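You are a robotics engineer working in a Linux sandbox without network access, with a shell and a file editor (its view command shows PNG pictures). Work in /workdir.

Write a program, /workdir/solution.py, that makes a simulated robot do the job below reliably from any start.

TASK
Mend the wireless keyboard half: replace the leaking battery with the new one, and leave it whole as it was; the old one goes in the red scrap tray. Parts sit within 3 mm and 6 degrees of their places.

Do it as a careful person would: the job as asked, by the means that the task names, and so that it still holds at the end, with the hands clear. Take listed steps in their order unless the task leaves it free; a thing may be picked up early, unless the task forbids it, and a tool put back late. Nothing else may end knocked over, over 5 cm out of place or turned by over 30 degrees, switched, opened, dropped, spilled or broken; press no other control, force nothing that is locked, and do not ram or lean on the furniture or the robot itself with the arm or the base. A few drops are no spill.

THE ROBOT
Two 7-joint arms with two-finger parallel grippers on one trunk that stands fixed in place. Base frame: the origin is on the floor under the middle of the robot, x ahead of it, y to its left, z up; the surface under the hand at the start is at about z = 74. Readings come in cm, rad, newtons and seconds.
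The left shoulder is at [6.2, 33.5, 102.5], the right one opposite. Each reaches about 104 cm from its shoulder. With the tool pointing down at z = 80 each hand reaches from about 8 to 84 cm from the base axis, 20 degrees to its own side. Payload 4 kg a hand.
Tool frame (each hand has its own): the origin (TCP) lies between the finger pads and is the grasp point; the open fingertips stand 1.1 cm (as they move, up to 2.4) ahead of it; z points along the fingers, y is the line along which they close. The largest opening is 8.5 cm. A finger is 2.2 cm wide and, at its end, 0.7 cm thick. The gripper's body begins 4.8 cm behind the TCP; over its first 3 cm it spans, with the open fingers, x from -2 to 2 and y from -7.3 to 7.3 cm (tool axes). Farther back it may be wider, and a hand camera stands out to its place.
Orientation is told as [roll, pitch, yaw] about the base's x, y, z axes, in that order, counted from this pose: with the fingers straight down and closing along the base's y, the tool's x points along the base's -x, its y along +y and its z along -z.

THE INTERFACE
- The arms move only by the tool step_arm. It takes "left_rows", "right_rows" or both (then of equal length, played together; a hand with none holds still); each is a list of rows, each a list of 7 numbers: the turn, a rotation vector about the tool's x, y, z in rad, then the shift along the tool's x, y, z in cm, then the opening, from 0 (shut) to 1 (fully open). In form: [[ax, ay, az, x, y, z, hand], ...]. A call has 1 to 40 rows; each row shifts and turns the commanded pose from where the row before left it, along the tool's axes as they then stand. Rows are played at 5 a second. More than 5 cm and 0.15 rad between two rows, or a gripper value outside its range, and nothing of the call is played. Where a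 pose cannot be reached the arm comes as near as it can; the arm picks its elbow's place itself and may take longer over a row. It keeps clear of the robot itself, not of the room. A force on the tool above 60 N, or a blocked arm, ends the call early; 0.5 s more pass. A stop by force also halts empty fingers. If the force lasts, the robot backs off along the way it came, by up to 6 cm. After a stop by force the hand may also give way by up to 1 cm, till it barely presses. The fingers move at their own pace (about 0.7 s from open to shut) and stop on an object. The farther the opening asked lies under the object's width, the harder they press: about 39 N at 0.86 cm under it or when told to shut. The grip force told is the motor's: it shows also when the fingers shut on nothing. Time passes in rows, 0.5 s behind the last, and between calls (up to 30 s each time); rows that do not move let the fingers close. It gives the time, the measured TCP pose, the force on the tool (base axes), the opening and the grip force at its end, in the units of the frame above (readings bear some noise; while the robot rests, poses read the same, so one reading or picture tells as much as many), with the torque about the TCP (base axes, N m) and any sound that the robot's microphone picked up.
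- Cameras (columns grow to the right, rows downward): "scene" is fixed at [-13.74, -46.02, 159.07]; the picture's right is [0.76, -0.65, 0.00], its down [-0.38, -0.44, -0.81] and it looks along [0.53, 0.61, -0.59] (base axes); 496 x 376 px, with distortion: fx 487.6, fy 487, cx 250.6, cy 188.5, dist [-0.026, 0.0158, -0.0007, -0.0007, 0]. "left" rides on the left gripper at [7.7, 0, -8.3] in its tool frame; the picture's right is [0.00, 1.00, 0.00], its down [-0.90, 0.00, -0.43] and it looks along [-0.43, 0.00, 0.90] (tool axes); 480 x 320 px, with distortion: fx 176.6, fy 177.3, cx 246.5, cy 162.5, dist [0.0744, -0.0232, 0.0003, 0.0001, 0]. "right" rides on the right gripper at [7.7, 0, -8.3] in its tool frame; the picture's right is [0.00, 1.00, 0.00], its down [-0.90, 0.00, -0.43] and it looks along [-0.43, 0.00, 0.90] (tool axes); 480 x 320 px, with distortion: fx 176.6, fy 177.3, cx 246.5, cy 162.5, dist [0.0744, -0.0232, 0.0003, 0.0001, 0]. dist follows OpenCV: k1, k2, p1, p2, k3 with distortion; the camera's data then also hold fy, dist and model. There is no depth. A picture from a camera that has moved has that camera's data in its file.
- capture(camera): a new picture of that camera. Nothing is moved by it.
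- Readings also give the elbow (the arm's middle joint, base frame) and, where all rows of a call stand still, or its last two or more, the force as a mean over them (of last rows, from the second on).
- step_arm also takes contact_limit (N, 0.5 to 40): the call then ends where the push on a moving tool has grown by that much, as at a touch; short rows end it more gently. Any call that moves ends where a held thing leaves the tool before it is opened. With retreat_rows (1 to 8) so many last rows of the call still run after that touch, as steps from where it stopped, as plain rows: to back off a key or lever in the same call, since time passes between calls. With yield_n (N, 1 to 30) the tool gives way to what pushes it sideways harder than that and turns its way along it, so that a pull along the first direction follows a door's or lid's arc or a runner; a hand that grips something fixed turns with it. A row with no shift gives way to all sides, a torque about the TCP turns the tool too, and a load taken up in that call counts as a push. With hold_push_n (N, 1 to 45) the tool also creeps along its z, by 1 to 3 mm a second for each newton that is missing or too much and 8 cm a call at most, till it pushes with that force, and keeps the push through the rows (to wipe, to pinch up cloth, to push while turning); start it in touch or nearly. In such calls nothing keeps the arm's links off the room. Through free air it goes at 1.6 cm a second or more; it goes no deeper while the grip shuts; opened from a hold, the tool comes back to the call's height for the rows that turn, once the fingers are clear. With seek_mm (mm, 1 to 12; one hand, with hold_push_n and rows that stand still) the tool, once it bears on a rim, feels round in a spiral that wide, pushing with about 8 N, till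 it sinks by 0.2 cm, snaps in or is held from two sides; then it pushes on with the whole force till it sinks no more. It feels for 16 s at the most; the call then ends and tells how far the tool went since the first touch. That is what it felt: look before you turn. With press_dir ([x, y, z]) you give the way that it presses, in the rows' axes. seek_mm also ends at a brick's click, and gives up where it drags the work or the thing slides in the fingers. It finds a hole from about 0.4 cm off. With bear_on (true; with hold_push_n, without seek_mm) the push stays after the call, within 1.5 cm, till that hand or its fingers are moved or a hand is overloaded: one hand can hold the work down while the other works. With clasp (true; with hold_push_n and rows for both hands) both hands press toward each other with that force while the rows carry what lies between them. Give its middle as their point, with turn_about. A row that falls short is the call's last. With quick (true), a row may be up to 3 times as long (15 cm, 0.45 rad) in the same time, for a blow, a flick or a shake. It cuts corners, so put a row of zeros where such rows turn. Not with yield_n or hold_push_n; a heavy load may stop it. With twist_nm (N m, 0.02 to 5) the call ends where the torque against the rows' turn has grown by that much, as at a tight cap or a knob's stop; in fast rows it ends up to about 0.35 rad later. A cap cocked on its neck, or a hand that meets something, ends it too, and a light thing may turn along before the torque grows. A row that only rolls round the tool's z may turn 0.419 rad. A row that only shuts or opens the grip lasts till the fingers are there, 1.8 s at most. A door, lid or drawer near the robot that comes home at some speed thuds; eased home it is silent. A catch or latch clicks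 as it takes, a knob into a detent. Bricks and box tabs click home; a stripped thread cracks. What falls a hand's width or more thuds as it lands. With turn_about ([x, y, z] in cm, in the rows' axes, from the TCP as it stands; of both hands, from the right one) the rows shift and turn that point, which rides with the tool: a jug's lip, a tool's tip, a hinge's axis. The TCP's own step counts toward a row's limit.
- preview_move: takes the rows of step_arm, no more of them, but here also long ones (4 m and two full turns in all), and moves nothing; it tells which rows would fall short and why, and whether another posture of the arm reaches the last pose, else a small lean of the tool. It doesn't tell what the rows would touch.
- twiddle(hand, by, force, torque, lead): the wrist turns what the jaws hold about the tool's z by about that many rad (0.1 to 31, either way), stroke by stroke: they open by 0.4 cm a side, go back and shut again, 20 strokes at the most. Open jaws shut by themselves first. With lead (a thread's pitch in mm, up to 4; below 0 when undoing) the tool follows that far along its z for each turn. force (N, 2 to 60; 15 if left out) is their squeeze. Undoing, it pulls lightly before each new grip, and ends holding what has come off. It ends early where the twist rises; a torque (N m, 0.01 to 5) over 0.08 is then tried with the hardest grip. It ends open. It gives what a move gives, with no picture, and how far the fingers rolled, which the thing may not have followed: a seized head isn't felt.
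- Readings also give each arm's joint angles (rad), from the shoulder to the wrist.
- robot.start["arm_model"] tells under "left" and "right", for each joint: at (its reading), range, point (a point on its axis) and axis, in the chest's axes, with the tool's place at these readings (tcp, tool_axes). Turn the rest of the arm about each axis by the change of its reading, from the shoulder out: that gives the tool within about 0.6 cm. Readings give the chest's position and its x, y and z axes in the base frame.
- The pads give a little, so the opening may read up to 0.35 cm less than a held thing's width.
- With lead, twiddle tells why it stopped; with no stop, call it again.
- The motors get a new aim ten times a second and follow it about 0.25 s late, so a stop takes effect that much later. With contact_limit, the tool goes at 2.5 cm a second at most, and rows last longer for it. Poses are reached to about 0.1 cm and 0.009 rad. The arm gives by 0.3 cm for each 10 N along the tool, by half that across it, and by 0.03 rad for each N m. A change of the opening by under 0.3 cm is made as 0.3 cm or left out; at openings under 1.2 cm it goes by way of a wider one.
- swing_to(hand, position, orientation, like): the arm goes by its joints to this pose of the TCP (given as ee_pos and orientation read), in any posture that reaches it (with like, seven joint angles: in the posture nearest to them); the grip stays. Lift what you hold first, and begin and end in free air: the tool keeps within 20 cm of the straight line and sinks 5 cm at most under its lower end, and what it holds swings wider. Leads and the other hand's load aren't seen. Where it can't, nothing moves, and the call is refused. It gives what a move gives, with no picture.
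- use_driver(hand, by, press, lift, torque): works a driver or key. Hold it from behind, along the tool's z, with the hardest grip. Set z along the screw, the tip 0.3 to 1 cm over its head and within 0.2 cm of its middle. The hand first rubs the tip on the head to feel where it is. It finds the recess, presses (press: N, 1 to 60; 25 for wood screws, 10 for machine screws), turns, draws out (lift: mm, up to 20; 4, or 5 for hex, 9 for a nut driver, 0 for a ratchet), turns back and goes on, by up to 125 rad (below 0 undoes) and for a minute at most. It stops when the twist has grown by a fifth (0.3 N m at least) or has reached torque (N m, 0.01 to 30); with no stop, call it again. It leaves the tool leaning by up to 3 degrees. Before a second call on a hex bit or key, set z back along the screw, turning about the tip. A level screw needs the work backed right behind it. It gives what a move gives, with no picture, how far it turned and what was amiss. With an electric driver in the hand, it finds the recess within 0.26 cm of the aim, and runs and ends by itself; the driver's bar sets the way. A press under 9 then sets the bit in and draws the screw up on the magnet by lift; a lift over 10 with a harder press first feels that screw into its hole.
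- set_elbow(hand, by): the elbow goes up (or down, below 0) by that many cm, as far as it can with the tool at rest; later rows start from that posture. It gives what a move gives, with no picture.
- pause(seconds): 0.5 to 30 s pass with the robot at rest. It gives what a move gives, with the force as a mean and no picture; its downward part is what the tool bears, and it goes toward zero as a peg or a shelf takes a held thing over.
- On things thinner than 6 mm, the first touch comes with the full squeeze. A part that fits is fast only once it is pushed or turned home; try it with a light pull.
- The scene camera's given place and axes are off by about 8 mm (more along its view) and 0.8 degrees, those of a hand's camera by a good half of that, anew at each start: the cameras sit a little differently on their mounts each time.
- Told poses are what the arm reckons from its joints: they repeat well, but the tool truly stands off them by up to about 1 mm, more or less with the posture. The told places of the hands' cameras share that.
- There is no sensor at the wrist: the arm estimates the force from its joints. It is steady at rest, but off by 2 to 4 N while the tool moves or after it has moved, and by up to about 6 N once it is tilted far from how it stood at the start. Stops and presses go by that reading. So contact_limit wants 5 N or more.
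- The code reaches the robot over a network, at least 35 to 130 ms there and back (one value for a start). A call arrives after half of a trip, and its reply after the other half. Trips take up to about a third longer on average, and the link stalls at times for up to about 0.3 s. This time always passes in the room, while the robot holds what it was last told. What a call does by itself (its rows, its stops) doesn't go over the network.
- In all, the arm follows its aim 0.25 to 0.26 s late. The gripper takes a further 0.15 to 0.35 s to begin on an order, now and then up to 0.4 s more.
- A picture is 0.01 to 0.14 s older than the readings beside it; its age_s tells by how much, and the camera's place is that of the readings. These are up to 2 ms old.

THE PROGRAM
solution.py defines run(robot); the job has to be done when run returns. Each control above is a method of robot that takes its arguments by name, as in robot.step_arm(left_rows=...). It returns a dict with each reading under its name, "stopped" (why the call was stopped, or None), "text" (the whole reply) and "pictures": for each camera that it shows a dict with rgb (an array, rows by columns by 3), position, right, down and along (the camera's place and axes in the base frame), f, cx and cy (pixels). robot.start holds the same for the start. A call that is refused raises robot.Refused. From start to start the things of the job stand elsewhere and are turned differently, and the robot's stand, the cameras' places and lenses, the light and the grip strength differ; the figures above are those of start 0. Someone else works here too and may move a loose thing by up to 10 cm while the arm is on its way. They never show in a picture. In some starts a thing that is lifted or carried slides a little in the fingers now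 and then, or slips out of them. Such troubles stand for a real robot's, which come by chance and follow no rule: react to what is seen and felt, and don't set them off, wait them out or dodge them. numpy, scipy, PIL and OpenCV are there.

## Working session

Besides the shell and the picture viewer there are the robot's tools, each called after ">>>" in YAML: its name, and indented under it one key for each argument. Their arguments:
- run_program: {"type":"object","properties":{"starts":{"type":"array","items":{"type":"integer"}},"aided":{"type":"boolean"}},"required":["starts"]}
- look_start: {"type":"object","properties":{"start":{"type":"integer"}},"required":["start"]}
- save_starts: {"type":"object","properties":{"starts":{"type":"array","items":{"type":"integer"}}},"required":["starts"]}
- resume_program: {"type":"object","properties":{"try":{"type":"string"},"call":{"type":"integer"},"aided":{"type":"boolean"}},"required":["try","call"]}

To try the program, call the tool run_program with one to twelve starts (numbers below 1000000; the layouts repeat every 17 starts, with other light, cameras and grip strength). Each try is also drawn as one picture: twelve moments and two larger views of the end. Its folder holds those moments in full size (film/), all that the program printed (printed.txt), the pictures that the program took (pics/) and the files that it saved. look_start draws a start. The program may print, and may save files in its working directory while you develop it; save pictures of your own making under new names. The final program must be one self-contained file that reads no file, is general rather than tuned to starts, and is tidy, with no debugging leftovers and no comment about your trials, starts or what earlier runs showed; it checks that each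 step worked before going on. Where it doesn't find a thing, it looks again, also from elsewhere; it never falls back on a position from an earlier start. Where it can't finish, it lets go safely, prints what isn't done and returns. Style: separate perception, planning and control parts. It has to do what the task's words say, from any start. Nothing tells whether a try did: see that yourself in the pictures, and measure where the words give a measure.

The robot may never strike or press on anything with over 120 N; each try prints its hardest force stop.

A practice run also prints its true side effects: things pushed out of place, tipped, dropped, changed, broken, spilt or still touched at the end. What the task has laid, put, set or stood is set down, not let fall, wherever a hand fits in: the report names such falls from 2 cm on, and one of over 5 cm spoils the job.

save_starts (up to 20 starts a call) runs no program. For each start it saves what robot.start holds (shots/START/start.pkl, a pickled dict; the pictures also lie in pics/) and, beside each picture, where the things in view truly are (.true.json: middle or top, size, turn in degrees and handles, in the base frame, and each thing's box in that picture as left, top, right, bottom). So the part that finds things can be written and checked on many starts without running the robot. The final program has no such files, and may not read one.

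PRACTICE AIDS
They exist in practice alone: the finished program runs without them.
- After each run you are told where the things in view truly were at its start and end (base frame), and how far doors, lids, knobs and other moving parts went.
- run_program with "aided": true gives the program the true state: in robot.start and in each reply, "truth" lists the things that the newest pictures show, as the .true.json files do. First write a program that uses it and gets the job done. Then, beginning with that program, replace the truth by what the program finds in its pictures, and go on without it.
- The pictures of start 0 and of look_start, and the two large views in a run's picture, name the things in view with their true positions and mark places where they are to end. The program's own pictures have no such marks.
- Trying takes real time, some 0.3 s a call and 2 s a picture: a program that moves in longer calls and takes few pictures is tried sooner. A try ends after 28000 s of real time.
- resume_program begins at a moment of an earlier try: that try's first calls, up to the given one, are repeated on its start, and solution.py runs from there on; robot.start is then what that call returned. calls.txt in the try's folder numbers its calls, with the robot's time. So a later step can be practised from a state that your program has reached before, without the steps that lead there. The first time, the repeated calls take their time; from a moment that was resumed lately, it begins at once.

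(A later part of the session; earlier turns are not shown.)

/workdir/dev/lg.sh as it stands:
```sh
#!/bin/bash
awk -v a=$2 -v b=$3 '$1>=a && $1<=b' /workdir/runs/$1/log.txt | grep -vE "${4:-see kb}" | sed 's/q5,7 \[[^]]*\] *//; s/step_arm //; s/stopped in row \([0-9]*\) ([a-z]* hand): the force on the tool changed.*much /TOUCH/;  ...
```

>>> run_program:
  starts: [2018,2019,2020,2021,2022,2023,2024,2025,2026,2027,2028,2029]

```text
start 2018: the program ran to its end; ended at 282 s after 194 calls; force stops 0; side effects: none; picture: runs/037_start2018/film.png
truly, at the start (base frame, cm): wireless keyboard half middle [65.4, 33.7, 75.5], turned -100.0 degrees; new battery middle [64.0, 48.4, 74.5], turned -141.0 degrees; controller guard middle [64.5, 28.2, 77.1], turned -100.0 degrees; red scrap tray top [65.0, 15.0, 74.4], turned -90.0 degrees; macro pad board middle [56.8, -7.0, 76.4], turned -89.0 degrees; board rest middle [61.5, -7.0, 74.7], turned -90.0 degrees; four-key switch plate middle [66.2, -7.0, 75.7], turned -91.0 degrees; red scrap tray middle [65.0, 15.0, 75.2], turned -90.0 degrees
truly, at the end (base frame, cm): wireless keyboard half middle [65.4, 33.7, 75.5], turned -100.0 degrees; controller guard middle [64.5, 28.2, 77.1], turned -100.0 degrees; leaking battery middle [64.8, 15.1, 74.9], turned -90.0 degrees; red scrap tray top [65.0, 15.0, 74.4], turned -90.0 degrees; red scrap tray middle [65.0, 15.0, 75.2], turned -90.0 degrees; battery leaflet middle [83.8, 33.0, 87.3], turned -90.0 degrees; macro pad base middle [65.0, -27.5, 75.7], turned -90.0 degrees; macro pad leaflet middle [83.7, -25.5, 87.3], turned -90.0 degrees; four-key switch plate middle [66.2, -7.0, 75.7], turned -91.0 degrees; macro pad board middle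 [56.8, -7.0, 76.4], turned -89.0 degrees; board rest middle [61.5, -7.0, 74.7], turned -90.0 degrees
The battery is replaced and the keyboard is whole.

start 2019: the program ran to its end; ended at 258 s after 179 calls; force stops 0; side effects: none; picture: runs/037_start2019/film.png
truly, at the start (base frame, cm): wireless keyboard half middle [49.8, 33.2, 75.5], turned -126.0 degrees; new battery middle [54.4, 50.4, 74.5], turned 86.0 degrees; controller guard middle [46.5, 28.7, 77.1], turned -126.0 degrees; red scrap tray top [55.0, 15.0, 74.4], turned -90.0 degrees; macro pad board middle [46.8, -7.0, 76.4], turned -89.0 degrees; board rest middle [51.5, -7.0, 74.7], turned -90.0 degrees; red scrap tray middle [55.0, 15.0, 75.2], turned -90.0 degrees; four-key switch plate middle [56.2, -7.0, 75.7], turned -91.0 degrees
truly, at the end (base frame, cm): wireless keyboard half middle [49.8, 33.2, 75.5], turned -126.0 degrees; controller guard middle [46.5, 28.7, 77.1], turned -126.0 degrees; leaking battery middle [55.0, 14.8, 74.9], turned -179.0 degrees; red scrap tray top [55.0, 15.0, 74.4], turned -90.0 degrees; red scrap tray middle [55.0, 15.0, 75.2], turned -90.0 degrees; battery leaflet middle [72.2, 32.6, 87.3], turned -89.0 degrees; macro pad leaflet middle [73.7, -25.5, 87.3], turned -90.0 degrees; macro pad base middle [55.0, -27.5, 75.7], turned -90.0 degrees; four-key switch plate middle [56.2, -7.0, 75.7], turned -91.0 degrees; board rest middle [51.5, -7.0, 74.7], turned -90.0 degrees; macro pad board middle [46.8, -7.0, 76.4], turned -89.0 degrees
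The battery is replaced and the keyboard is whole.

start 2020: the program ran to its end; ended at 301 s after 205 calls; force stops 0; side effects: none; picture: runs/037_start2020/film.png
truly, at the start (base frame, cm): wireless keyboard half middle [47.6, 23.2, 75.5], turned -96.0 degrees; new battery middle [58.1, 28.4, 74.5], turned 82.0 degrees; controller guard middle [47.1, 17.6, 77.1], turned -96.0 degrees; red scrap tray top [55.0, 5.0, 74.4], turned -90.0 degrees; macro pad board middle [46.8, -17.0, 76.4], turned -89.0 degrees; red scrap tray middle [55.0, 5.0, 75.2], turned -90.0 degrees; board rest middle [51.5, -17.0, 74.7], turned -90.0 degrees; four-key switch plate middle [56.2, -17.0, 75.7], turned -91.0 degrees
truly, at the end (base frame, cm): wireless keyboard half middle [47.6, 23.2, 75.5], turned -96.0 degrees; controller guard middle [47.1, 17.6, 77.1], turned -96.0 degrees; leaking battery middle [54.7, 4.9, 74.9], turned -91.0 degrees; red scrap tray top [55.0, 5.0, 74.4], turned -90.0 degrees; red scrap tray middle [55.0, 5.0, 75.2], turned -90.0 degrees; macro pad base middle [55.0, -37.5, 75.7], turned -90.0 degrees; battery leaflet middle [73.4, 22.0, 87.3], turned -90.0 degrees; macro pad leaflet middle [73.7, -35.5, 87.3], turned -90.0 degrees; macro pad board middle [46.8, -17.0, 76.4], turned -89.0 degrees; four-key switch plate middle [56.2, -17.0, 75.7], turned -91.0 degrees; board rest middle [51.5, -17.0, 74.7], turned -90.0 degrees
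The battery is replaced and the keyboard is whole.

start 2021: the program ran to its end; ended at 313 s after 200 calls; force stops 0; side effects: none; picture: runs/037_start2021/film.png
truly, at the start (base frame, cm): wireless keyboard half middle [53.3, 26.2, 75.5], turned -65.0 degrees; new battery middle [48.6, 43.9, 74.5], turned 35.0 degrees; controller guard middle [55.6, 21.1, 77.1], turned -65.0 degrees; red scrap tray top [55.0, 5.0, 74.4], turned -90.0 degrees; macro pad board middle [46.8, -17.0, 76.4], turned -89.0 degrees; red scrap tray middle [55.0, 5.0, 75.2], turned -90.0 degrees; board rest middle [51.5, -17.0, 74.7], turned -90.0 degrees; four-key switch plate middle [56.2, -17.0, 75.7], turned -91.0 degrees; battery leaflet middle [73.7, 22.5, 87.3], turned -90.0 degrees
truly, at the end (base frame, cm): wireless keyboard half middle [53.3, 26.2, 75.5], turned -65.0 degrees; controller guard middle [55.7, 21.1, 77.1], turned -65.0 degrees; leaking battery middle [55.0, 5.2, 74.9], turned -90.0 degrees; red scrap tray top [55.0, 5.0, 74.4], turned -90.0 degrees; battery leaflet middle [73.7, 22.5, 87.3], turned -90.0 degrees; red scrap tray middle [55.0, 5.0, 75.2], turned -90.0 degrees; macro pad base middle [55.0, -37.5, 75.7], turned -90.0 degrees; macro pad leaflet middle [73.7, -35.5, 87.3], turned -90.0 degrees; macro pad board middle [46.8, -17.0, 76.4], turned -89.0 degrees; four-key switch plate middle [56.2, -17.0, 75.7], turned -91.0 degrees; board rest middle [51.5, -17.0, 74.7], turned -90.0 degrees
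The battery is replaced and the keyboard is whole.

start 2022: the program ran to its end; ended at 251 s after 174 calls; force stops 0; side effects: none; picture: runs/037_start2022/film.png
truly, at the start (base frame, cm): wireless keyboard half middle [50.9, 22.1, 75.5], turned -118.0 degrees; new battery middle [53.8, 37.2, 74.5], turned -44.0 degrees; controller guard middle [48.3, 17.2, 77.1], turned -118.0 degrees; red scrap tray top [55.0, 5.0, 74.4], turned -90.0 degrees; red scrap tray middle [55.0, 5.0, 75.2], turned -90.0 degrees; macro pad board middle [46.8, -17.0, 76.4], turned -89.0 degrees; board rest middle [51.5, -17.0, 74.7], turned -90.0 degrees; four-key switch plate middle [56.2, -17.0, 75.7], turned -91.0 degrees; battery leaflet middle [71.8, 17.6, 87.3], turned -89.0 degrees
truly, at the end (base frame, cm): wireless keyboard half middle [50.9, 22.1, 75.5], turned -118.0 degrees; controller guard middle [48.3, 17.2, 77.1], turned -118.0 degrees; leaking battery middle [55.1, 4.8, 74.9], turned 180.0 degrees; red scrap tray top [55.0, 5.0, 74.4], turned -90.0 degrees; red scrap tray middle [55.0, 5.0, 75.2], turned -90.0 degrees; battery leaflet middle [71.8, 17.6, 87.3], turned -89.0 degrees; macro pad base middle [55.0, -37.5, 75.7], turned -90.0 degrees; macro pad leaflet middle [73.7, -35.5, 87.3], turned -90.0 degrees; four-key switch plate middle [56.2, -17.0, 75.7], turned -91.0 degrees; macro pad board middle [46.8, -17.0, 76.4], turned -89.0 degrees; board rest middle [51.5, -17.0, 74.7], turned -90.0 degrees
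The battery is replaced and the keyboard is whole.

start 2023: the program ran to its end; ended at 304 s after 206 calls; force stops 0; side effects: none; picture: runs/037_start2023/film.png
truly, at the start (base frame, cm): wireless keyboard half middle [54.0, 21.4, 75.5], turned -78.0 degrees; new battery middle [57.4, 43.4, 74.5], turned -102.0 degrees; controller guard middle [55.1, 15.9, 77.1], turned -78.0 degrees; red scrap tray top [55.0, 5.0, 74.4], turned -90.0 degrees; macro pad board middle [46.8, -17.0, 76.4], turned -89.0 degrees; board rest middle [51.5, -17.0, 74.7], turned -90.0 degrees; red scrap tray middle [55.0, 5.0, 75.2], turned -90.0 degrees; four-key switch plate middle [56.2, -17.0, 75.7], turned -91.0 degrees; battery leaflet middle [73.7, 22.5, 87.3], turned -90.0 degrees
truly, at the end (base frame, cm): wireless keyboard half middle [54.0, 21.4, 75.5], turned -78.0 degrees; controller guard middle [55.1, 15.9, 77.1], turned -78.0 degrees; leaking battery middle [54.8, 5.1, 74.9], turned -90.0 degrees; red scrap tray top [55.0, 5.0, 74.4], turned -90.0 degrees; red scrap tray middle [55.0, 5.0, 75.2], turned -90.0 degrees; battery leaflet middle [73.7, 22.5, 87.3], turned -90.0 degrees; macro pad base middle [55.0, -37.5, 75.7], turned -90.0 degrees; macro pad leaflet middle [73.7, -35.5, 87.3], turned -90.0 degrees; four-key switch plate middle [56.2, -17.0, 75.7], turned -91.0 degrees; board rest middle [51.5, -17.0, 74.7], turned -90.0 degrees; macro pad board middle [46.8, -17.0, 76.4], turned -89.0 degrees
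The battery is replaced and the keyboard is whole.

start 2024: the program ran to its end; ended at 419 s after 265 calls; force stops 0; side effects: none; picture: runs/037_start2024/film.png
truly, at the start (base frame, cm): wireless keyboard half middle [49.8, 24.7, 75.5], turned -42.0 degrees; new battery middle [43.6, 43.0, 74.5], turned -31.0 degrees; controller guard middle [54.0, 21.0, 77.1], turned -42.0 degrees; red scrap tray top [55.0, 5.0, 74.4], turned -90.0 degrees; macro pad board middle [46.8, -17.0, 76.4], turned -89.0 degrees; red scrap tray middle [55.0, 5.0, 75.2], turned -90.0 degrees; board rest middle [51.5, -17.0, 74.7], turned -90.0 degrees; four-key switch plate middle [56.2, -17.0, 75.7], turned -91.0 degrees; battery leaflet middle [73.0, 21.0, 87.3], turned -91.0 degrees
truly, at the end (base frame, cm): wireless keyboard half middle [49.8, 24.7, 75.5], turned -42.0 degrees; controller guard middle [54.0, 21.0, 77.1], turned -42.0 degrees; leaking battery middle [55.0, 5.1, 74.9], turned -90.0 degrees; red scrap tray top [55.0, 5.0, 74.4], turned -90.0 degrees; battery leaflet middle [73.0, 21.0, 87.3], turned -91.0 degrees; red scrap tray middle [55.0, 5.0, 75.2], turned -90.0 degrees; macro pad leaflet middle [73.7, -35.5, 87.3], turned -90.0 degrees; macro pad base middle [55.0, -37.5, 75.7], turned -90.0 degrees; macro pad board middle [46.8, -17.0, 76.4], turned -89.0 degrees; four-key switch plate middle [56.2, -17.0, 75.7], turned -91.0 degrees; board rest middle [51.5, -17.0, 74.7], turned -90.0 degrees
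The battery is replaced and the keyboard is whole.

start 2025: the program ran to its end; ended at 321 s after 203 calls; force stops 0; side effects: none; picture: runs/037_start2025/film.png
truly, at the start (base frame, cm): wireless keyboard half middle [52.7, 21.1, 75.5], turned -97.0 degrees; new battery middle [55.0, 40.9, 74.5], turned 10.0 degrees; controller guard middle [52.0, 15.5, 77.1], turned -97.0 degrees; red scrap tray top [60.0, 5.0, 74.4], turned -90.0 degrees; macro pad board middle [51.8, -17.0, 76.4], turned -89.0 degrees; board rest middle [56.5, -17.0, 74.7], turned -90.0 degrees; red scrap tray middle [60.0, 5.0, 75.2], turned -90.0 degrees; four-key switch plate middle [61.2, -17.0, 75.7], turned -91.0 degrees
truly, at the end (base frame, cm): wireless keyboard half middle [52.7, 21.1, 75.5], turned -97.0 degrees; controller guard middle [52.0, 15.5, 77.1], turned -97.0 degrees; leaking battery middle [59.7, 5.1, 74.9], turned -91.0 degrees; red scrap tray top [60.0, 5.0, 74.4], turned -90.0 degrees; red scrap tray middle [60.0, 5.0, 75.2], turned -90.0 degrees; battery leaflet middle [78.4, 26.0, 87.3], turned -89.0 degrees; macro pad base middle [60.0, -37.5, 75.7], turned -90.0 degrees; macro pad board middle [51.8, -17.0, 76.4], turned -89.0 degrees; board rest middle [56.5, -17.0, 74.7], turned -90.0 degrees; four-key switch plate middle [61.2, -17.0, 75.7], turned -91.0 degrees; macro pad leaflet middle [78.7, -35.5, 87.3], turned -90.0 degrees
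The battery is replaced and the keyboard is whole.

start 2026: the program ran to its end; ended at 404 s after 259 calls; force stops 0; side effects: none; picture: runs/037_start2026/film.png
truly, at the start (base frame, cm): wireless keyboard half middle [49.3, 27.0, 75.5], turned -60.0 degrees; new battery middle [55.4, 45.9, 74.5], turned 100.0 degrees; controller guard middle [52.1, 22.1, 77.1], turned -60.0 degrees; red scrap tray top [55.0, 10.0, 74.4], turned -90.0 degrees; macro pad board middle [46.8, -12.0, 76.4], turned -89.0 degrees; board rest middle [51.5, -12.0, 74.7], turned -90.0 degrees; red scrap tray middle [55.0, 10.0, 75.2], turned -90.0 degrees; four-key switch plate middle [56.2, -12.0, 75.7], turned -91.0 degrees
truly, at the end (base frame, cm): wireless keyboard half middle [49.2, 26.9, 75.5], turned -61.0 degrees; controller guard middle [52.0, 22.0, 77.1], turned -61.0 degrees; leaking battery middle [54.9, 10.0, 74.9], turned -90.0 degrees; red scrap tray top [55.0, 10.0, 74.4], turned -90.0 degrees; red scrap tray middle [55.0, 10.0, 75.2], turned -90.0 degrees; battery leaflet middle [71.1, 30.7, 87.3], turned -91.0 degrees; macro pad base middle [55.0, -32.5, 75.7], turned -90.0 degrees; macro pad leaflet middle [73.7, -30.5, 87.3], turned -90.0 degrees; four-key switch plate middle [56.2, -12.0, 75.7], turned -91.0 degrees; board rest middle [51.5, -12.0, 74.7], turned -90.0 degrees; macro pad board middle [46.8, -12.0, 76.4], turned -89.0 degrees
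The battery is replaced and the keyboard is whole.

start 2027: the program ran to its end; ended at 399 s after 236 calls; force stops 0; side effects: none; picture: runs/037_start2027/film.png
truly, at the start (base frame, cm): wireless keyboard half middle [36.4, 25.1, 75.5], turned -79.0 degrees; new battery middle [47.5, 21.1, 74.5], turned -5.0 degrees; controller guard middle [37.5, 19.6, 77.1], turned -79.0 degrees; red scrap tray top [45.0, 5.0, 74.4], turned -90.0 degrees; red scrap tray middle [45.0, 5.0, 75.2], turned -90.0 degrees; macro pad board middle [36.8, -17.0, 76.4], turned -89.0 degrees; four-key switch plate middle [46.2, -17.0, 75.7], turned -91.0 degrees; board rest middle [41.5, -17.0, 74.7], turned -90.0 degrees; battery leaflet middle [63.6, 20.0, 87.3], turned -90.0 degrees
truly, at the end (base frame, cm): wireless keyboard half middle [36.4, 25.1, 75.5], turned -79.0 degrees; controller guard middle [37.5, 19.6, 77.1], turned -79.0 degrees; leaking battery middle [46.0, 6.2, 74.9], turned -88.0 degrees; red scrap tray top [45.0, 5.0, 74.4], turned -90.0 degrees; red scrap tray middle [45.0, 5.0, 75.2], turned -90.0 degrees; macro pad leaflet middle [63.7, -35.5, 87.3], turned -90.0 degrees; battery leaflet middle [63.6, 20.0, 87.3], turned -90.0 degrees; macro pad base middle [45.0, -37.5, 75.7], turned -90.0 degrees; four-key switch plate middle [46.2, -17.0, 75.7], turned -91.0 degrees; board rest middle [41.5, -17.0, 74.7], turned -90.0 degrees; macro pad board middle [36.8, -17.0, 76.4], turned -89.0 degrees
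The battery is replaced and the keyboard is whole.

start 2028: the program ran to its end; ended at 310 s after 217 calls; force stops 0; side effects: none; picture: runs/037_start2028/film.png
truly, at the start (base frame, cm): wireless keyboard half middle [73.5, -9.4, 75.5], turned -143.0 degrees; new battery middle [88.2, -10.7, 74.5], turned 175.0 degrees; controller guard middle [69.0, -12.7, 77.1], turned -143.0 degrees; red scrap tray top [74.7, -26.9, 74.4], turned 40.0 degrees; macro pad board middle [49.3, -38.1, 76.4], turned -134.0 degrees; four-key switch plate middle [56.0, -44.7, 75.7], turned -136.0 degrees; board rest middle [52.7, -41.4, 74.7], turned -135.0 degrees; red scrap tray middle [74.7, -26.9, 75.2], turned 40.0 degrees; macro pad base middle [40.6, -58.3, 75.7], turned -135.0 degrees; macro pad leaflet middle [55.3, -70.1, 87.3], turned -135.0 degrees; battery leaflet middle [95.9, -28.7, 87.3], turned -135.0 degrees
truly, at the end (base frame, cm): wireless keyboard half middle [73.5, -9.4, 75.5], turned -143.0 degrees; new battery middle [69.0, -12.7, 76.2], turned -144.0 degrees; controller guard middle [69.0, -12.7, 77.1], turned -143.0 degrees; leaking battery middle [74.8, -26.9, 74.9], turned -140.0 degrees; red scrap tray top [74.7, -26.9, 74.4], turned 40.0 degrees; red scrap tray middle [74.7, -26.9, 75.2], turned 40.0 degrees; battery leaflet middle [95.9, -28.7, 87.3], turned -135.0 degrees; macro pad board middle [49.3, -38.1, 76.4], turned -134.0 degrees; board rest middle [52.7, -41.4, 74.7], turned -135.0 degrees; four-key switch plate middle [56.0, -44.7, 75.7], turned -136.0 degrees
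The battery is replaced and the keyboard is whole.

start 2029: the program ran to its end; ended at 306 s after 208 calls; force stops 0; side effects: none; picture: runs/037_start2029/film.png
truly, at the start (base frame, cm): wireless keyboard half middle [57.8, 22.8, 75.5], turned -67.0 degrees; new battery middle [61.7, 40.9, 74.5], turned 75.0 degrees; controller guard middle [60.0, 17.6, 77.1], turned -67.0 degrees; red scrap tray top [60.0, 5.0, 74.4], turned -90.0 degrees; macro pad board middle [51.8, -17.0, 76.4], turned -89.0 degrees; red scrap tray middle [60.0, 5.0, 75.2], turned -90.0 degrees; board rest middle [56.5, -17.0, 74.7], turned -90.0 degrees; four-key switch plate middle [61.2, -17.0, 75.7], turned -91.0 degrees; battery leaflet middle [78.1, 22.8, 87.3], turned -90.0 degrees
truly, at the end (base frame, cm): wireless keyboard half middle [57.8, 22.8, 75.5], turned -67.0 degrees; controller guard middle [60.0, 17.6, 77.1], turned -67.0 degrees; leaking battery middle [59.6, 5.1, 74.9], turned -90.0 degrees; red scrap tray top [60.0, 5.0, 74.4], turned -90.0 degrees; battery leaflet middle [78.1, 22.8, 87.3], turned -90.0 degrees; red scrap tray middle [60.0, 5.0, 75.2], turned -90.0 degrees; macro pad base middle [60.0, -37.5, 75.7], turned -90.0 degrees; macro pad board middle [51.8, -17.0, 76.4], turned -89.0 degrees; macro pad leaflet middle [78.7, -35.5, 87.3], turned -90.0 degrees; board rest middle [56.5, -17.0, 74.7], turned -90.0 degrees; four-key switch plate middle [61.2, -17.0, 75.7], turned -91.0 degrees
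The battery is replaced and the keyboard is whole.
```

```bash
cd /workdir/dev && cat sum.sh; cat wrap.py | head -120; ./sum.sh 037 14 170 | grep -v "CHECK new kb False"
```

```text
#!/bin/bash
# short account of the tries of one run
for d in /workdir/runs/$1*; do echo "== ${d##*/} $(grep -c feel_in $d/log.txt) seeks $(grep -c 'insert/probe' $d/log.txt) dips $(tail -1 $d/log.txt)"; grep -E "!!|SLID|CHECK.* False +(\[|False|True)" $d/log.txt | sed 's/ err \[.*SLID/ SLID/; s/  */ /g; s/, / /g' | cut -c1-${3:-125} | uniq -f2 | head -${2:-8}; done


# ---------------------------------------------------------------- dev wrapper
import pickle as _pk, sys as _sys, traceback as _tb, time as _time
np.set_printoptions(precision=2, suppress=True, linewidth=200)
_NAMES={'wireless keyboard half':KEYBOARD,'new battery':NEW_BATTERY,'red scrap tray':TRAY,'controller guard':GUARD,'controller board':BOARD,'leaking battery':OLD_BATTERY}
_SHORT={KEYBOARD:'kb',NEW_BATTERY:'new',TRAY:'tray',GUARD:'guard',BOARD:'board',OLD_BATTERY:'old',None:'-'}
class _S: pass
def _log(*a):
    _S.f.write(f'{_S.n:3d} {_S.t:5.0f} '+' '.join(str(x) for x in a)+'\n'); _S.f.flush()
def _tp(t): return pose([*t['centre'][:2],t['foot_top_z'][0]],np.radians(t['yaw'])*UP)
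def _err(sh,place):
    if sh not in _S.truth: return np.r_[place[:3,3],np.degrees(lean_and_yaw(place)[0][:2]),np.degrees(lean_and_yaw(place)[1])]
    o=offset(_tp(_S.truth[sh]),place); o[5]=wrapped(o[5]*sh.symmetry)/sh.symmetry; o[3:]=np.degrees(o[3:]); o[:3]=(apply(place,sh.size[2]/2*UP)-_S.truth[sh]['centre'])@_tp(_S.truth[sh])[:3,:3]; return f"err {o} tilt {_S.truth[sh]['tilt']}"
class _Proxy:
    def __init__(s,r): s.r=r; s.start=r.start; s.Refused=r.Refused; s.note(r.start)
    def note(s,rep):
        for t in rep.get('truth') or []:
            if isinstance(t,dict) and 'centre' in t and t['name'] in _NAMES:
                sh=_NAMES[t['name']]; o=_S.truth.get(sh)
                if o and _S.job and sh is not _S.job.held and norm(np.subtract(t['centre'],o['centre']))>0.45: _log('!! MOVED',_SHORT[sh],o['centre'],o['yaw'],'->',t['centre'],t['yaw'],t['tilt'])
                _S.truth[sh]=t
    def __getattr__(s,name):
        def call(**k):
            _S.n+=1; rep=getattr(s.r,name)(**k); s.note(rep); _S.t=rep.get('t',_S.t)
            if name=='capture': _S.data=rep['pictures'][k['camera']]; return rep
            h=k.get('hand') or ('left' if 'left_rows' in k else 'right')
            fr=[f.name for f in _tb.extract_stack()[:-1] if not f.name.startswith('_')][-3:]
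            ex=[x[:120] for x in rep['text'].split('\n') if not x.startswith(('left_','right_','chest','t:','stopped','left joints allow','right joints allow'))]
            q=np.array(rep[h+'_joint angles'])
            _log('    ',name[:9],'/'.join(fr),rep[h+'_ee_pos'],round(np.degrees(rep[h+'_orientation'][2])),'F',rep[h+'_ft_force'],'w',rep[h+'_width'],'q5,7',q[[4,6]],(rep['stopped'] or '')[:70],ex or '')
            return rep
        return call
def _hook(cls,name):
    def deco(f):
        old=getattr(cls,name)
        def _w(*a,**k): return f(old,*a,**k)
        setattr(cls,name,_w)
    return deco
@_hook(Arm,'look')
def _a(old,s):
    p=old(s); j=_S.job; p.n=_S.n
    _pk.dump(dict(_S.data,gains=s.gains,mount=s.mount,hand=tuple(p.hand[0][:2]),width=s.width,first=j.taken and j.taken.hold,hold=j.grasp and j.grasp.hold,across=j.grasp and j.grasp.across,truth={_SHORT[k]:v for k,v in _S.truth.items()},places={_SHORT[k]:v for k,v in j.world.places.items()},held=_SHORT[j.held],seated=[_SHORT[k] for k in j.world.lodgers(KEYBOARD)],tumbled=[_SHORT[k] for k in j.world.tumbled],level=j.world.bench.level,frame=j.world.bench.frame,depth=j.world.bench.depth),open(f'p{_S.n:03d}.pkl','wb')); return p
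@_hook(World,'locate')
def _b(old,s,p,sh,*a,**k):
    t=_time.process_time(); r=old(s,p,sh,*a,**k); _log('  see',_SHORT[sh],_err(sh,s.places[sh]) if r else 'NOT FOUND','loose'*(sh in s.tumbled),f'{_time.process_time()-t:.1f}s'); return r
@_hook(World,'locate_tumbled')
def _bt(old,s,ps,sh,m):
    t=_time.process_time(); _pk.dump(dict(pics=[p.n for p in ps],part=_SHORT[sh],middle=m,seen=s.bench.seen.astype(np.uint8)),open(f't{_S.n:03d}.pkl','wb')); r=old(s,ps,sh,m); P=s.places[sh]; T=_S.truth.get(sh)
    _log('!! TUMBLED',_SHORT[sh],(f"{sh.corners(P).mean(0)-(T['centre'] if T else 0)} tilt {np.degrees(tilt(P)):.0f} true {T and T['tilt']}") if r else 'NOT FOUND',f'{_time.process_time()-t:.0f}s'); return r
@_hook(World,'lies_in')
def _c(old,s,part,host):
    r=old(s,part,host)
    if _sys._getframe(2).f_code.co_name=='locate': return r
    _log('CHECK',_SHORT[part],_SHORT[host],r,offset(s.seat(part),s.places[part]) if host is KEYBOARD else '',offset(_tp(_S.truth[KEYBOARD])@pose((5.6,0,part.seat)),_tp(_S.truth[part])) if host is KEYBOARD and part in _S.truth else '',_S.job.arm.clicked); return r
@_hook(Job,'measure_hold')
def _d(old,s):
    h=s.grasp.hold; old(s); o=offset(inv(h),inv(s.grasp.hold)); o[3:]=np.degrees(o[3:]); w=s.world
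    m=offset(w.seat(s.held),w.places[s.held]); m[3:]=np.degrees(m[3:])
    _log('  hold' if abs(o).max()>1e-6 else '!! hold unmeasured',_SHORT[s.held],o,_err(s.held,w.places[s.held]) if _S.truth else '',f'seat {m}' if norm(m[:2])<1 else '','SLID'*int(norm(o[:3])>0.25))
@_hook(Job,'get_ready')
def _e(old,s):
    _S.job=s; old(s); b=s.world.bench; _log('READY',s.arm.hand,'mount',offset(np.eye(4),s.arm.mount)*[1,1,1,57,57,57],'level',round(b.level,2),b.frame[:2,3],round(np.degrees(lean_and_yaw(b.frame)[1]),1),round(b.depth,1),_err(KEYBOARD,s.world.places[KEYBOARD]))
@_hook(Job,'bring')
def _f(old,s,part,host):
    _log('STEP',_SHORT[part],_SHORT[host]); return old(s,part,host)
@_hook(Planner,'grasp')
def _g(old,s,part,host):
    g,f=old(s,part,host); _log('  grasp',_SHORT[part],'lean',round(np.degrees(g.lean)),'axis',g.closing_axis,'stance',round(np.degrees(tilt(g.stance))),'tool',round(np.degrees(tilt(s.world.places[part]@g.hold@FINGERS_DOWN))),'gap',g.gap,'final',f); return g,f
def _init(s,*a): Exception.__init__(s,*a); _log('!!',type(s).__name__,*a)
Setback.__init__=_init; Unfinished.__init__=_init
_run=run
def run(robot):
    _S.f=open('log.txt','w'); _S.n=0; _S.t=0; _S.truth={}; _S.job=None
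    try: _run(_Proxy(robot))
    except Exception: _log('!! CRASH',_tb.format_exc()[-1500:]); print('CRASH')
    _log('END cpu',round(_time.process_time()))
== 037_start2018 0 seeks 6 dips 194   282 END cpu 32
 96 159 !! Setback the new battery has moved
== 037_start2019 0 seeks 6 dips 179   258 END cpu 30
== 037_start2020 1 seeks 12 dips 205   301 END cpu 33
103 166 hold new [ 0.23 -0.09 -0.18 3.99 0.25 0.76] seat [ 0.27 -0.08 2.11 4.13 0.13 0.59] SLID
168 244 hold guard [-0.03 0. -0.33 0.03 0.27 -0.14] seat [-0.02 0.05 2.8 0.22 0.09 0.05] SLID
== 037_start2021 0 seeks 7 dips 200   313 END cpu 56
127 226 hold new [ 0.13 -0.07 0.25 -1.13 0.13 -0.21] seat [ 0.11 -0.11 2.59 -1.03 0.08 -0.13] SLID
== 037_start2022 0 seeks 6 dips 174   251 END cpu 29
== 037_start2023 0 seeks 7 dips 206   304 END cpu 35
== 037_start2024 0 seeks 6 dips 265   418 END cpu 73
101 192 !! Setback the fingers could not get hold of the new battery
== 037_start2025 0 seeks 9 dips 203   321 END cpu 56
 35 93 hold guard [ 0.03 0.01 -0.5 0.63 -0.2 -0.04] SLID
122 222 hold new [ 0.03 0.05 -0.27 -0.13 -0.94 0.9 ] seat [ 0.01 0.08 2.01 -0.21 -0.73 0.96] SLID
== 037_start2026 2 seeks 15 dips 259   403 END cpu 39
143 229 hold new [ 0.33 -0.03 0.12 -0.63 -2.02 1.15] seat [ 0.29 -0.04 2.46 -0.6 -1.91 1.21] SLID
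161 252 !! Setback the controller board has moved
178 281 hold board [ 0.03 -0.04 -0.37 0.88 -0.27 0.06] seat [ 0.04 -0.02 1.05 0.91 -0.29 -0.1 ] SLID
== 037_start2027 0 seeks 10 dips 236   399 END cpu 99
 58 125 hold board [ 0.02 0.03 -0.31 0.26 -0.92 -0.18] SLID
 75 149 !! Dropped a part slipped out of the fingers
104 188 CHECK old - False False
104 188 !! TUMBLED old [40.55 12.81 75.42] tilt 19 true None 20s
104 188 CHECK old tray False False
104 188 CHECK old - False False
104 188 CHECK old tray False False
116 229 !! hold unmeasured old [-0. -0. -0. -0. 0. 0.] 
119 234 !! Dropped a part slipped out of the fingers
147 272 CHECK old - False False
147 272 !! TUMBLED old [46.03 6.32 75.09] tilt 0 true None 19s
== 037_start2028 0 seeks 6 dips 217   310 END cpu 42
== 037_start2029 0 seeks 6 dips 208   306 END cpu 32
140 223 hold new [-0.18 -0.05 0.17 -2.08 -0.76 0.24] seat [-0.2 -0.08 2.45 -2.15 -0.55 0.49] SLID
```

```bash
cd /workdir/dev && ./lg.sh 037_start2027 68 122 "see |capture" 190
```

```text
 69 142 pick/grip/probe [37.55 19.75 79.79] -169 F [0.2 0.9 0.4] w 4.29 
 71 144 pick/grip/probe [37.59 19.7 78.53] -169 F [-1.1 0.4 0.1] w 4.29 
 72 146 pick/grip/set_opening [37.59 19.69 78.55] -169 F [-1.2 0.3 0.0] w 3.0 
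 73 147 pick/rise/move [37.54 19.77 80.86] -169 F [-0.7 -1.4 -1.7] w 3.0 
 74 147 hold old [-0.07 -0.04 -0.08 -0.92 1.34 -1.06] seat [-0.15 -0.08 2.23 -0.69 1.22 -0.94] 
 75 149 carry/travel/follow [41.42 12.23 81.02] -174 F [-1.0 0.4 0.3] w 0.0 stopped in row 5 (left hand): the held thing left the tool; the comman 
 75 149 !! Dropped a part slipped out of the fingers
 76 151 note_drop/rise/move [41.36 12.29 84.02] -174 F [-0.4 -1.3 1.1] w 0.0 
 77 153 sees_from/travel/follow [39.67 13.9 84.14] 153 F [-0.5 0.8 0.4] w 0.0 
 78 154 set_elbow sees_from/travel/follow [39.7 13.87 84.14] 153 F [0.2 -0.5 0.7] w 0.0 
 79 156 sees_from/travel/follow [38.06 15.39 84.33] 119 F [1.7 -0.3 -0.6] w 0.0 
 80 157 set_elbow sees_from/travel/follow [38.08 15.39 84.31] 119 F [1.2 -0.9 -0.4] w 0.0 
 81 158 sees_from/travel/follow [36.65 16.77 84.52] 92 F [0.4 -2.2 0.2] w 0.0 
 82 160 set_elbow sees_from/travel/follow [36.67 16.78 84.5] 92 F [-0.1 -1.4 0.3] w 0.0 
 83 161 sees_from/travel/follow [35.24 18.1 84.63] 64 F [-0.4 -0.5 1.0] w 0.0 
 84 162 set_elbow sees_from/travel/follow [35.24 18.1 84.61] 64 F [-0.6 0.3 1.1] w 0.0 
 86 166 sees_from/travel/follow [40.34 15.58 84.6] 64 F [-0.3 -0.1 0.8] w 0.0 
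 87 167 sees_from/travel/follow [45.52 13.14 84.57] 64 F [1.0 -1.4 -0.5] w 0.0 
 88 168 set_elbow sees_from/travel/follow [45.52 13.14 84.62] 64 F [0.5 -1.1 0.7] w 0.0 
 89 170 sees_from/travel/follow [49.67 11.15 84.63] 64 F [-1.5 -0.4 0.2] w 0.0 
 91 172 sees_from/travel/follow [48.86 9.8 84.57] 107 F [-0.3 0.3 -0.5] w 0.0 
 92 173 set_elbow sees_from/travel/follow [48.87 9.82 84.59] 107 F [0.5 -0.8 0.1] w 0.0 
 93 175 sees_from/travel/follow [48.11 8.42 84.6] 150 F [-0.3 -0.4 2.6] w 0.0 
 94 176 set_elbow sees_from/travel/follow [48.1 8.45 84.57] 150 F [0.9 -1.0 1.8] w 0.0 
 95 178 sees_from/travel/follow [47.33 7.09 84.59] -167 F [-1.2 -0.3 1.2] w 0.0 
 96 179 set_elbow sees_from/travel/follow [47.34 7.1 84.59] -167 F [-1.0 -0.3 0.5] w 0.0 
 97 181 sees_from/travel/follow [46.62 5.8 84.61] -124 F [0.1 0.3 1.3] w 0.0 
 98 182 set_elbow sees_from/travel/follow [46.61 5.88 84.58] -124 F [0.2 -0.6 1.2] w 0.0 
100 184 sees_from/travel/follow [41.85 9.06 84.55] -124 F [2.0 -0.3 1.4] w 0.0 
101 186 sees_from/travel/follow [37.07 12.24 84.59] -124 F [1.0 -1.0 0.2] w 0.0 
102 187 set_elbow sees_from/travel/follow [37.12 12.18 84.62] -124 F [0.2 1.0 -1.0] w 0.0 
103 188 sees_from/travel/follow [33.3 14.74 84.59] -124 F [-0.1 -0.6 -0.1] w 0.0 
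104 188 CHECK old - False False
104 188 !! TUMBLED old [40.55 12.81 75.42] tilt 19 true None 20s
104 188 CHECK old tray False False
104 188 CHECK old - False False
104 188 CHECK old tray False False
104 188 grasp old lean 24 axis 0 stance 0 tool 5 gap 0.65 final True
105 215 approach/travel/follow [36.18 14.16 83.84] -138 F [-0.4 -0.8 1.0] w 0.0 
106 217 approach/travel/follow [39.19 13.55 83.24] -153 F [-0.1 -1.1 1.1] w 0.0 
107 218 set_elbow approach/travel/follow [39.19 13.55 83.24] -153 F [0.2 -1.0 0.5] w 0.0 
108 220 approach/travel/follow [41.48 13.06 82.67] -164 F [-1.0 0.5 0.8] w 0.0 
109 221 pick/approach/set_opening [41.46 13.07 82.68] -165 F [-1.9 -0.2 1.7] w 4.33 
111 223 pick/grip/probe [41.48 13.12 79.58] -165 F [-0.8 -0.5 0.9] w 4.33 
113 225 pick/grip/probe [41.49 13.07 78.3] -165 F [-0.4 -0.7 0.3] w 4.33 
114 227 pick/grip/set_opening [41.47 13.03 78.32] -164 F [-0.7 -0.6 -0.3] w 3.0 
115 229 pick/rise/move [41.43 13.06 82.37] -165 F [0.5 -0.2 0.7] w 3.0 
116 229 !! hold unmeasured old [-0. -0. -0. -0. 0. 0.] 
117 231 carry/travel/follow [42.89 10.71 82.05] -136 F [0.7 -0.6 -0.2] w 3.0 
118 233 carry/travel/follow [43.91 8.87 81.67] -114 F [-1.3 -0.6 0.5] w 3.0 
119 234 carry/travel/follow [45.16 7.01 81.09] -90 F [0.1 -0.5 0.6] w 0.0 stopped in row 4 (left hand): the held thing left the tool; the comman 
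119 234 !! Dropped a part slipped out of the fingers
120 235 note_drop/rise/move [45.17 7.06 84.13] -90 F [0.8 -1.0 1.8] w 0.0 
121 237 sees_from/travel/follow [44.06 7.85 84.16] -132 F [1.1 -0.7 1.3] w 0.0 
122 239 sees_from/travel/follow [43.21 8.47 84.32] -166 F [0.2 -0.7 -0.9] w 0.0 
```

View /workdir/runs/037_start2027/film.png

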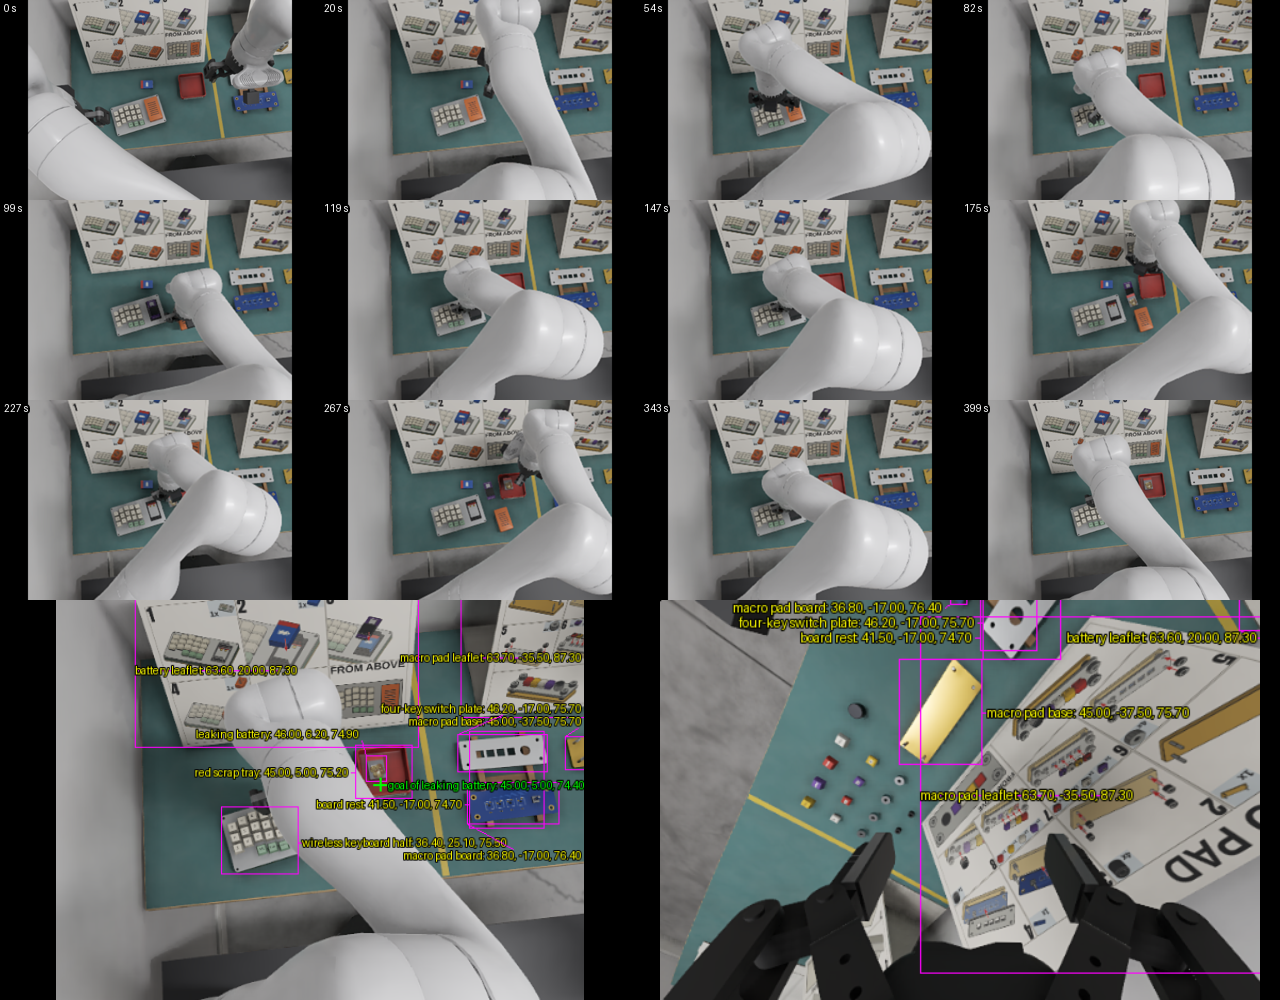

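```bash
cd /workdir/dev && ./lg.sh 037_start2024 78 150 "capture|set_elbow|travel/follow" 170; cat ed.py
```

```text
 78 156 bring/put/probe [55.06 5.04 77.76] -180 F [1.8 -1.3 0.3] w 3.0 TOUCH
 79 159 bring/put/probe [55.14 5.03 77.11] 180 F [-0.9 -1.0 -0.5] w 3.0 TOUCH
 80 160 bring/put/probe [55.18 4.99 77.11] 180 F [-0.2 -1.6 -0.5] w 3.0 TOUCH
 81 162 put/let_go/set_opening [55.18 5.0 77.11] -180 F [1.5 -0.8 -1.3] w 4.29 
 82 163 put/let_go/move [55.15 5.03 78.59] -180 F [-0.9 -0.8 0.4] w 4.29 
 83 163 see old [ 55.11 5.12 74.33 0. 0. -89.62] 0.1s
 83 163 see tray [55.04 5.09 73.93 0. -0. 89.99] 0.2s
 83 163 CHECK old tray True False
 83 163 CHECK old tray True False
 83 163 STEP new kb
 83 163 grasp new lean 55 axis 1 stance 0 tool 55 gap 0.65 final False
 84 166 travel/rise/move [55.13 5.01 82.55] -180 F [0.3 -0.9 -0.6] w 4.29 
 94 182 pick/approach/set_opening [44.71 42.39 82.26] -39 F [1.0 0.6 1.4] w 6.16 
 95 182 see new [ 43.72 43.05 73.93 -0. 0. -30.92] 0.1s
 96 184 pick/grip/probe [44.59 42.31 77.69] -39 F [1.8 1.9 2.0] w 6.16 
 97 184 see new [ 43.75 43.05 73.93 -0. -0. -30.6 ] 0.1s
 98 186 pick/grip/probe [44.56 42.36 76.5] -39 F [3.1 1.4 1.2] w 6.16 
 99 188 pick/grip/set_opening [44.6 42.32 76.54] -40 F [1.1 1.2 4.4] w 4.6 
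100 191 pick/grip/probe [45.76 39.64 76.54] -39 F [-0.4 2.6 5.3] w 4.6 
101 192 bring/pick/set_opening [45.77 39.56 76.49] -39 F [2.9 0.0 2.6] w 6.19 
101 192 !! Setback the fingers could not get hold of the new battery
101 192 grasp new lean 45 axis 1 stance 0 tool 45 gap 0.65 final False
102 195 travel/rise/move [45.79 39.54 82.3] -39 F [1.0 2.0 2.0] w 6.19 
104 197 see new [ 44.94 40.21 73.93 0. 0. -31.25] 1.0s
104 197 grasp new lean 12 axis 1 stance 0 tool 12 gap 0.65 final False
110 207 pick/approach/set_opening [44.99 40.2 82.5] -31 F [-0.6 0.1 1.1] w 5.74 
111 207 see new [ 44.99 40.22 73.93 0. 0. -31.22] 0.1s
112 210 pick/grip/probe [45.02 40.17 77.92] -31 F [0.0 -2.8 -0.8] w 5.74 
113 210 see new [ 44.97 40.24 73.93 0. 0. -31.4 ] 0.1s
114 212 pick/grip/probe [45.01 40.2 76.69] -31 F [0.9 -2.1 -1.1] w 5.74 
115 214 pick/grip/set_opening [44.99 40.18 76.69] -31 F [0.3 -1.9 -1.0] w 4.41 
116 216 pick/rise/move [45.0 40.14 80.77] -31 F [0.8 -1.3 0.6] w 4.41 
117 216 hold new [ 0.04 0.14 -0.1 0.3 -0.82 0.13] 
119 219 hold new [-0. -0.03 0.06 0.09 0.67 -0.04] 
120 222 bring/put/probe [50.42 37.53 78.02] -31 F [0.7 -2.4 -0.1] w 4.41 
121 225 bring/put/probe [50.42 37.55 76.69] -31 F [1.0 -2.9 1.2] w 4.41 stopped in row 15 (left hand): the force on the tool changed by as muc 
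122 227 bring/put/probe [50.43 37.54 76.69] -31 F [1.0 -2.3 0.5] w 4.41 TOUCH
123 228 put/let_go/set_opening [50.43 37.55 76.69] -31 F [1.1 -2.1 0.2] w 5.66 
124 229 put/let_go/move [50.39 37.53 78.19] -31 F [0.2 -1.7 -0.6] w 5.66 
125 229 see new [ 50.47 37.64 73.93 0. 0. -31.46] 0.1s
125 229 see kb NOT FOUND 4.8s
126 229 see kb NOT FOUND 3.9s
127 240 travel/rise/move [50.37 37.56 82.58] -31 F [0.2 -1.2 -1.0] w 5.66 
142 260 see kb [ 50. 24.79 73.9 0.21 0.01 -42.02] 0.2s
142 260 CHECK new kb False [-13.86 9.86 -1.71 -0. -0. 0.18] False
142 260 CHECK new - True False
142 260 CHECK new kb False [-13.86 9.86 -1.71 -0. -0. 0.18] False
142 260 grasp new lean 0 axis 0 stance 0 tool 0 gap 0.65 final True
def sub(f,*pairs):
    import glob
    f=glob.glob(f'/workdir/dev/src/{f}*')[0] if not f.endswith('.py') else f; s=open(f).read()
    for a,b in zip(pairs[::2],pairs[1::2]):
        if isinstance(a,tuple):
            i=s.index(a[0]); j=s.index(a[1],i); s=s[:i]+b+s[j:]
        else:
            assert s.count(a)==1,(s.count(a),a); s=s.replace(a,b)
    open(f,'w').write(s)
```

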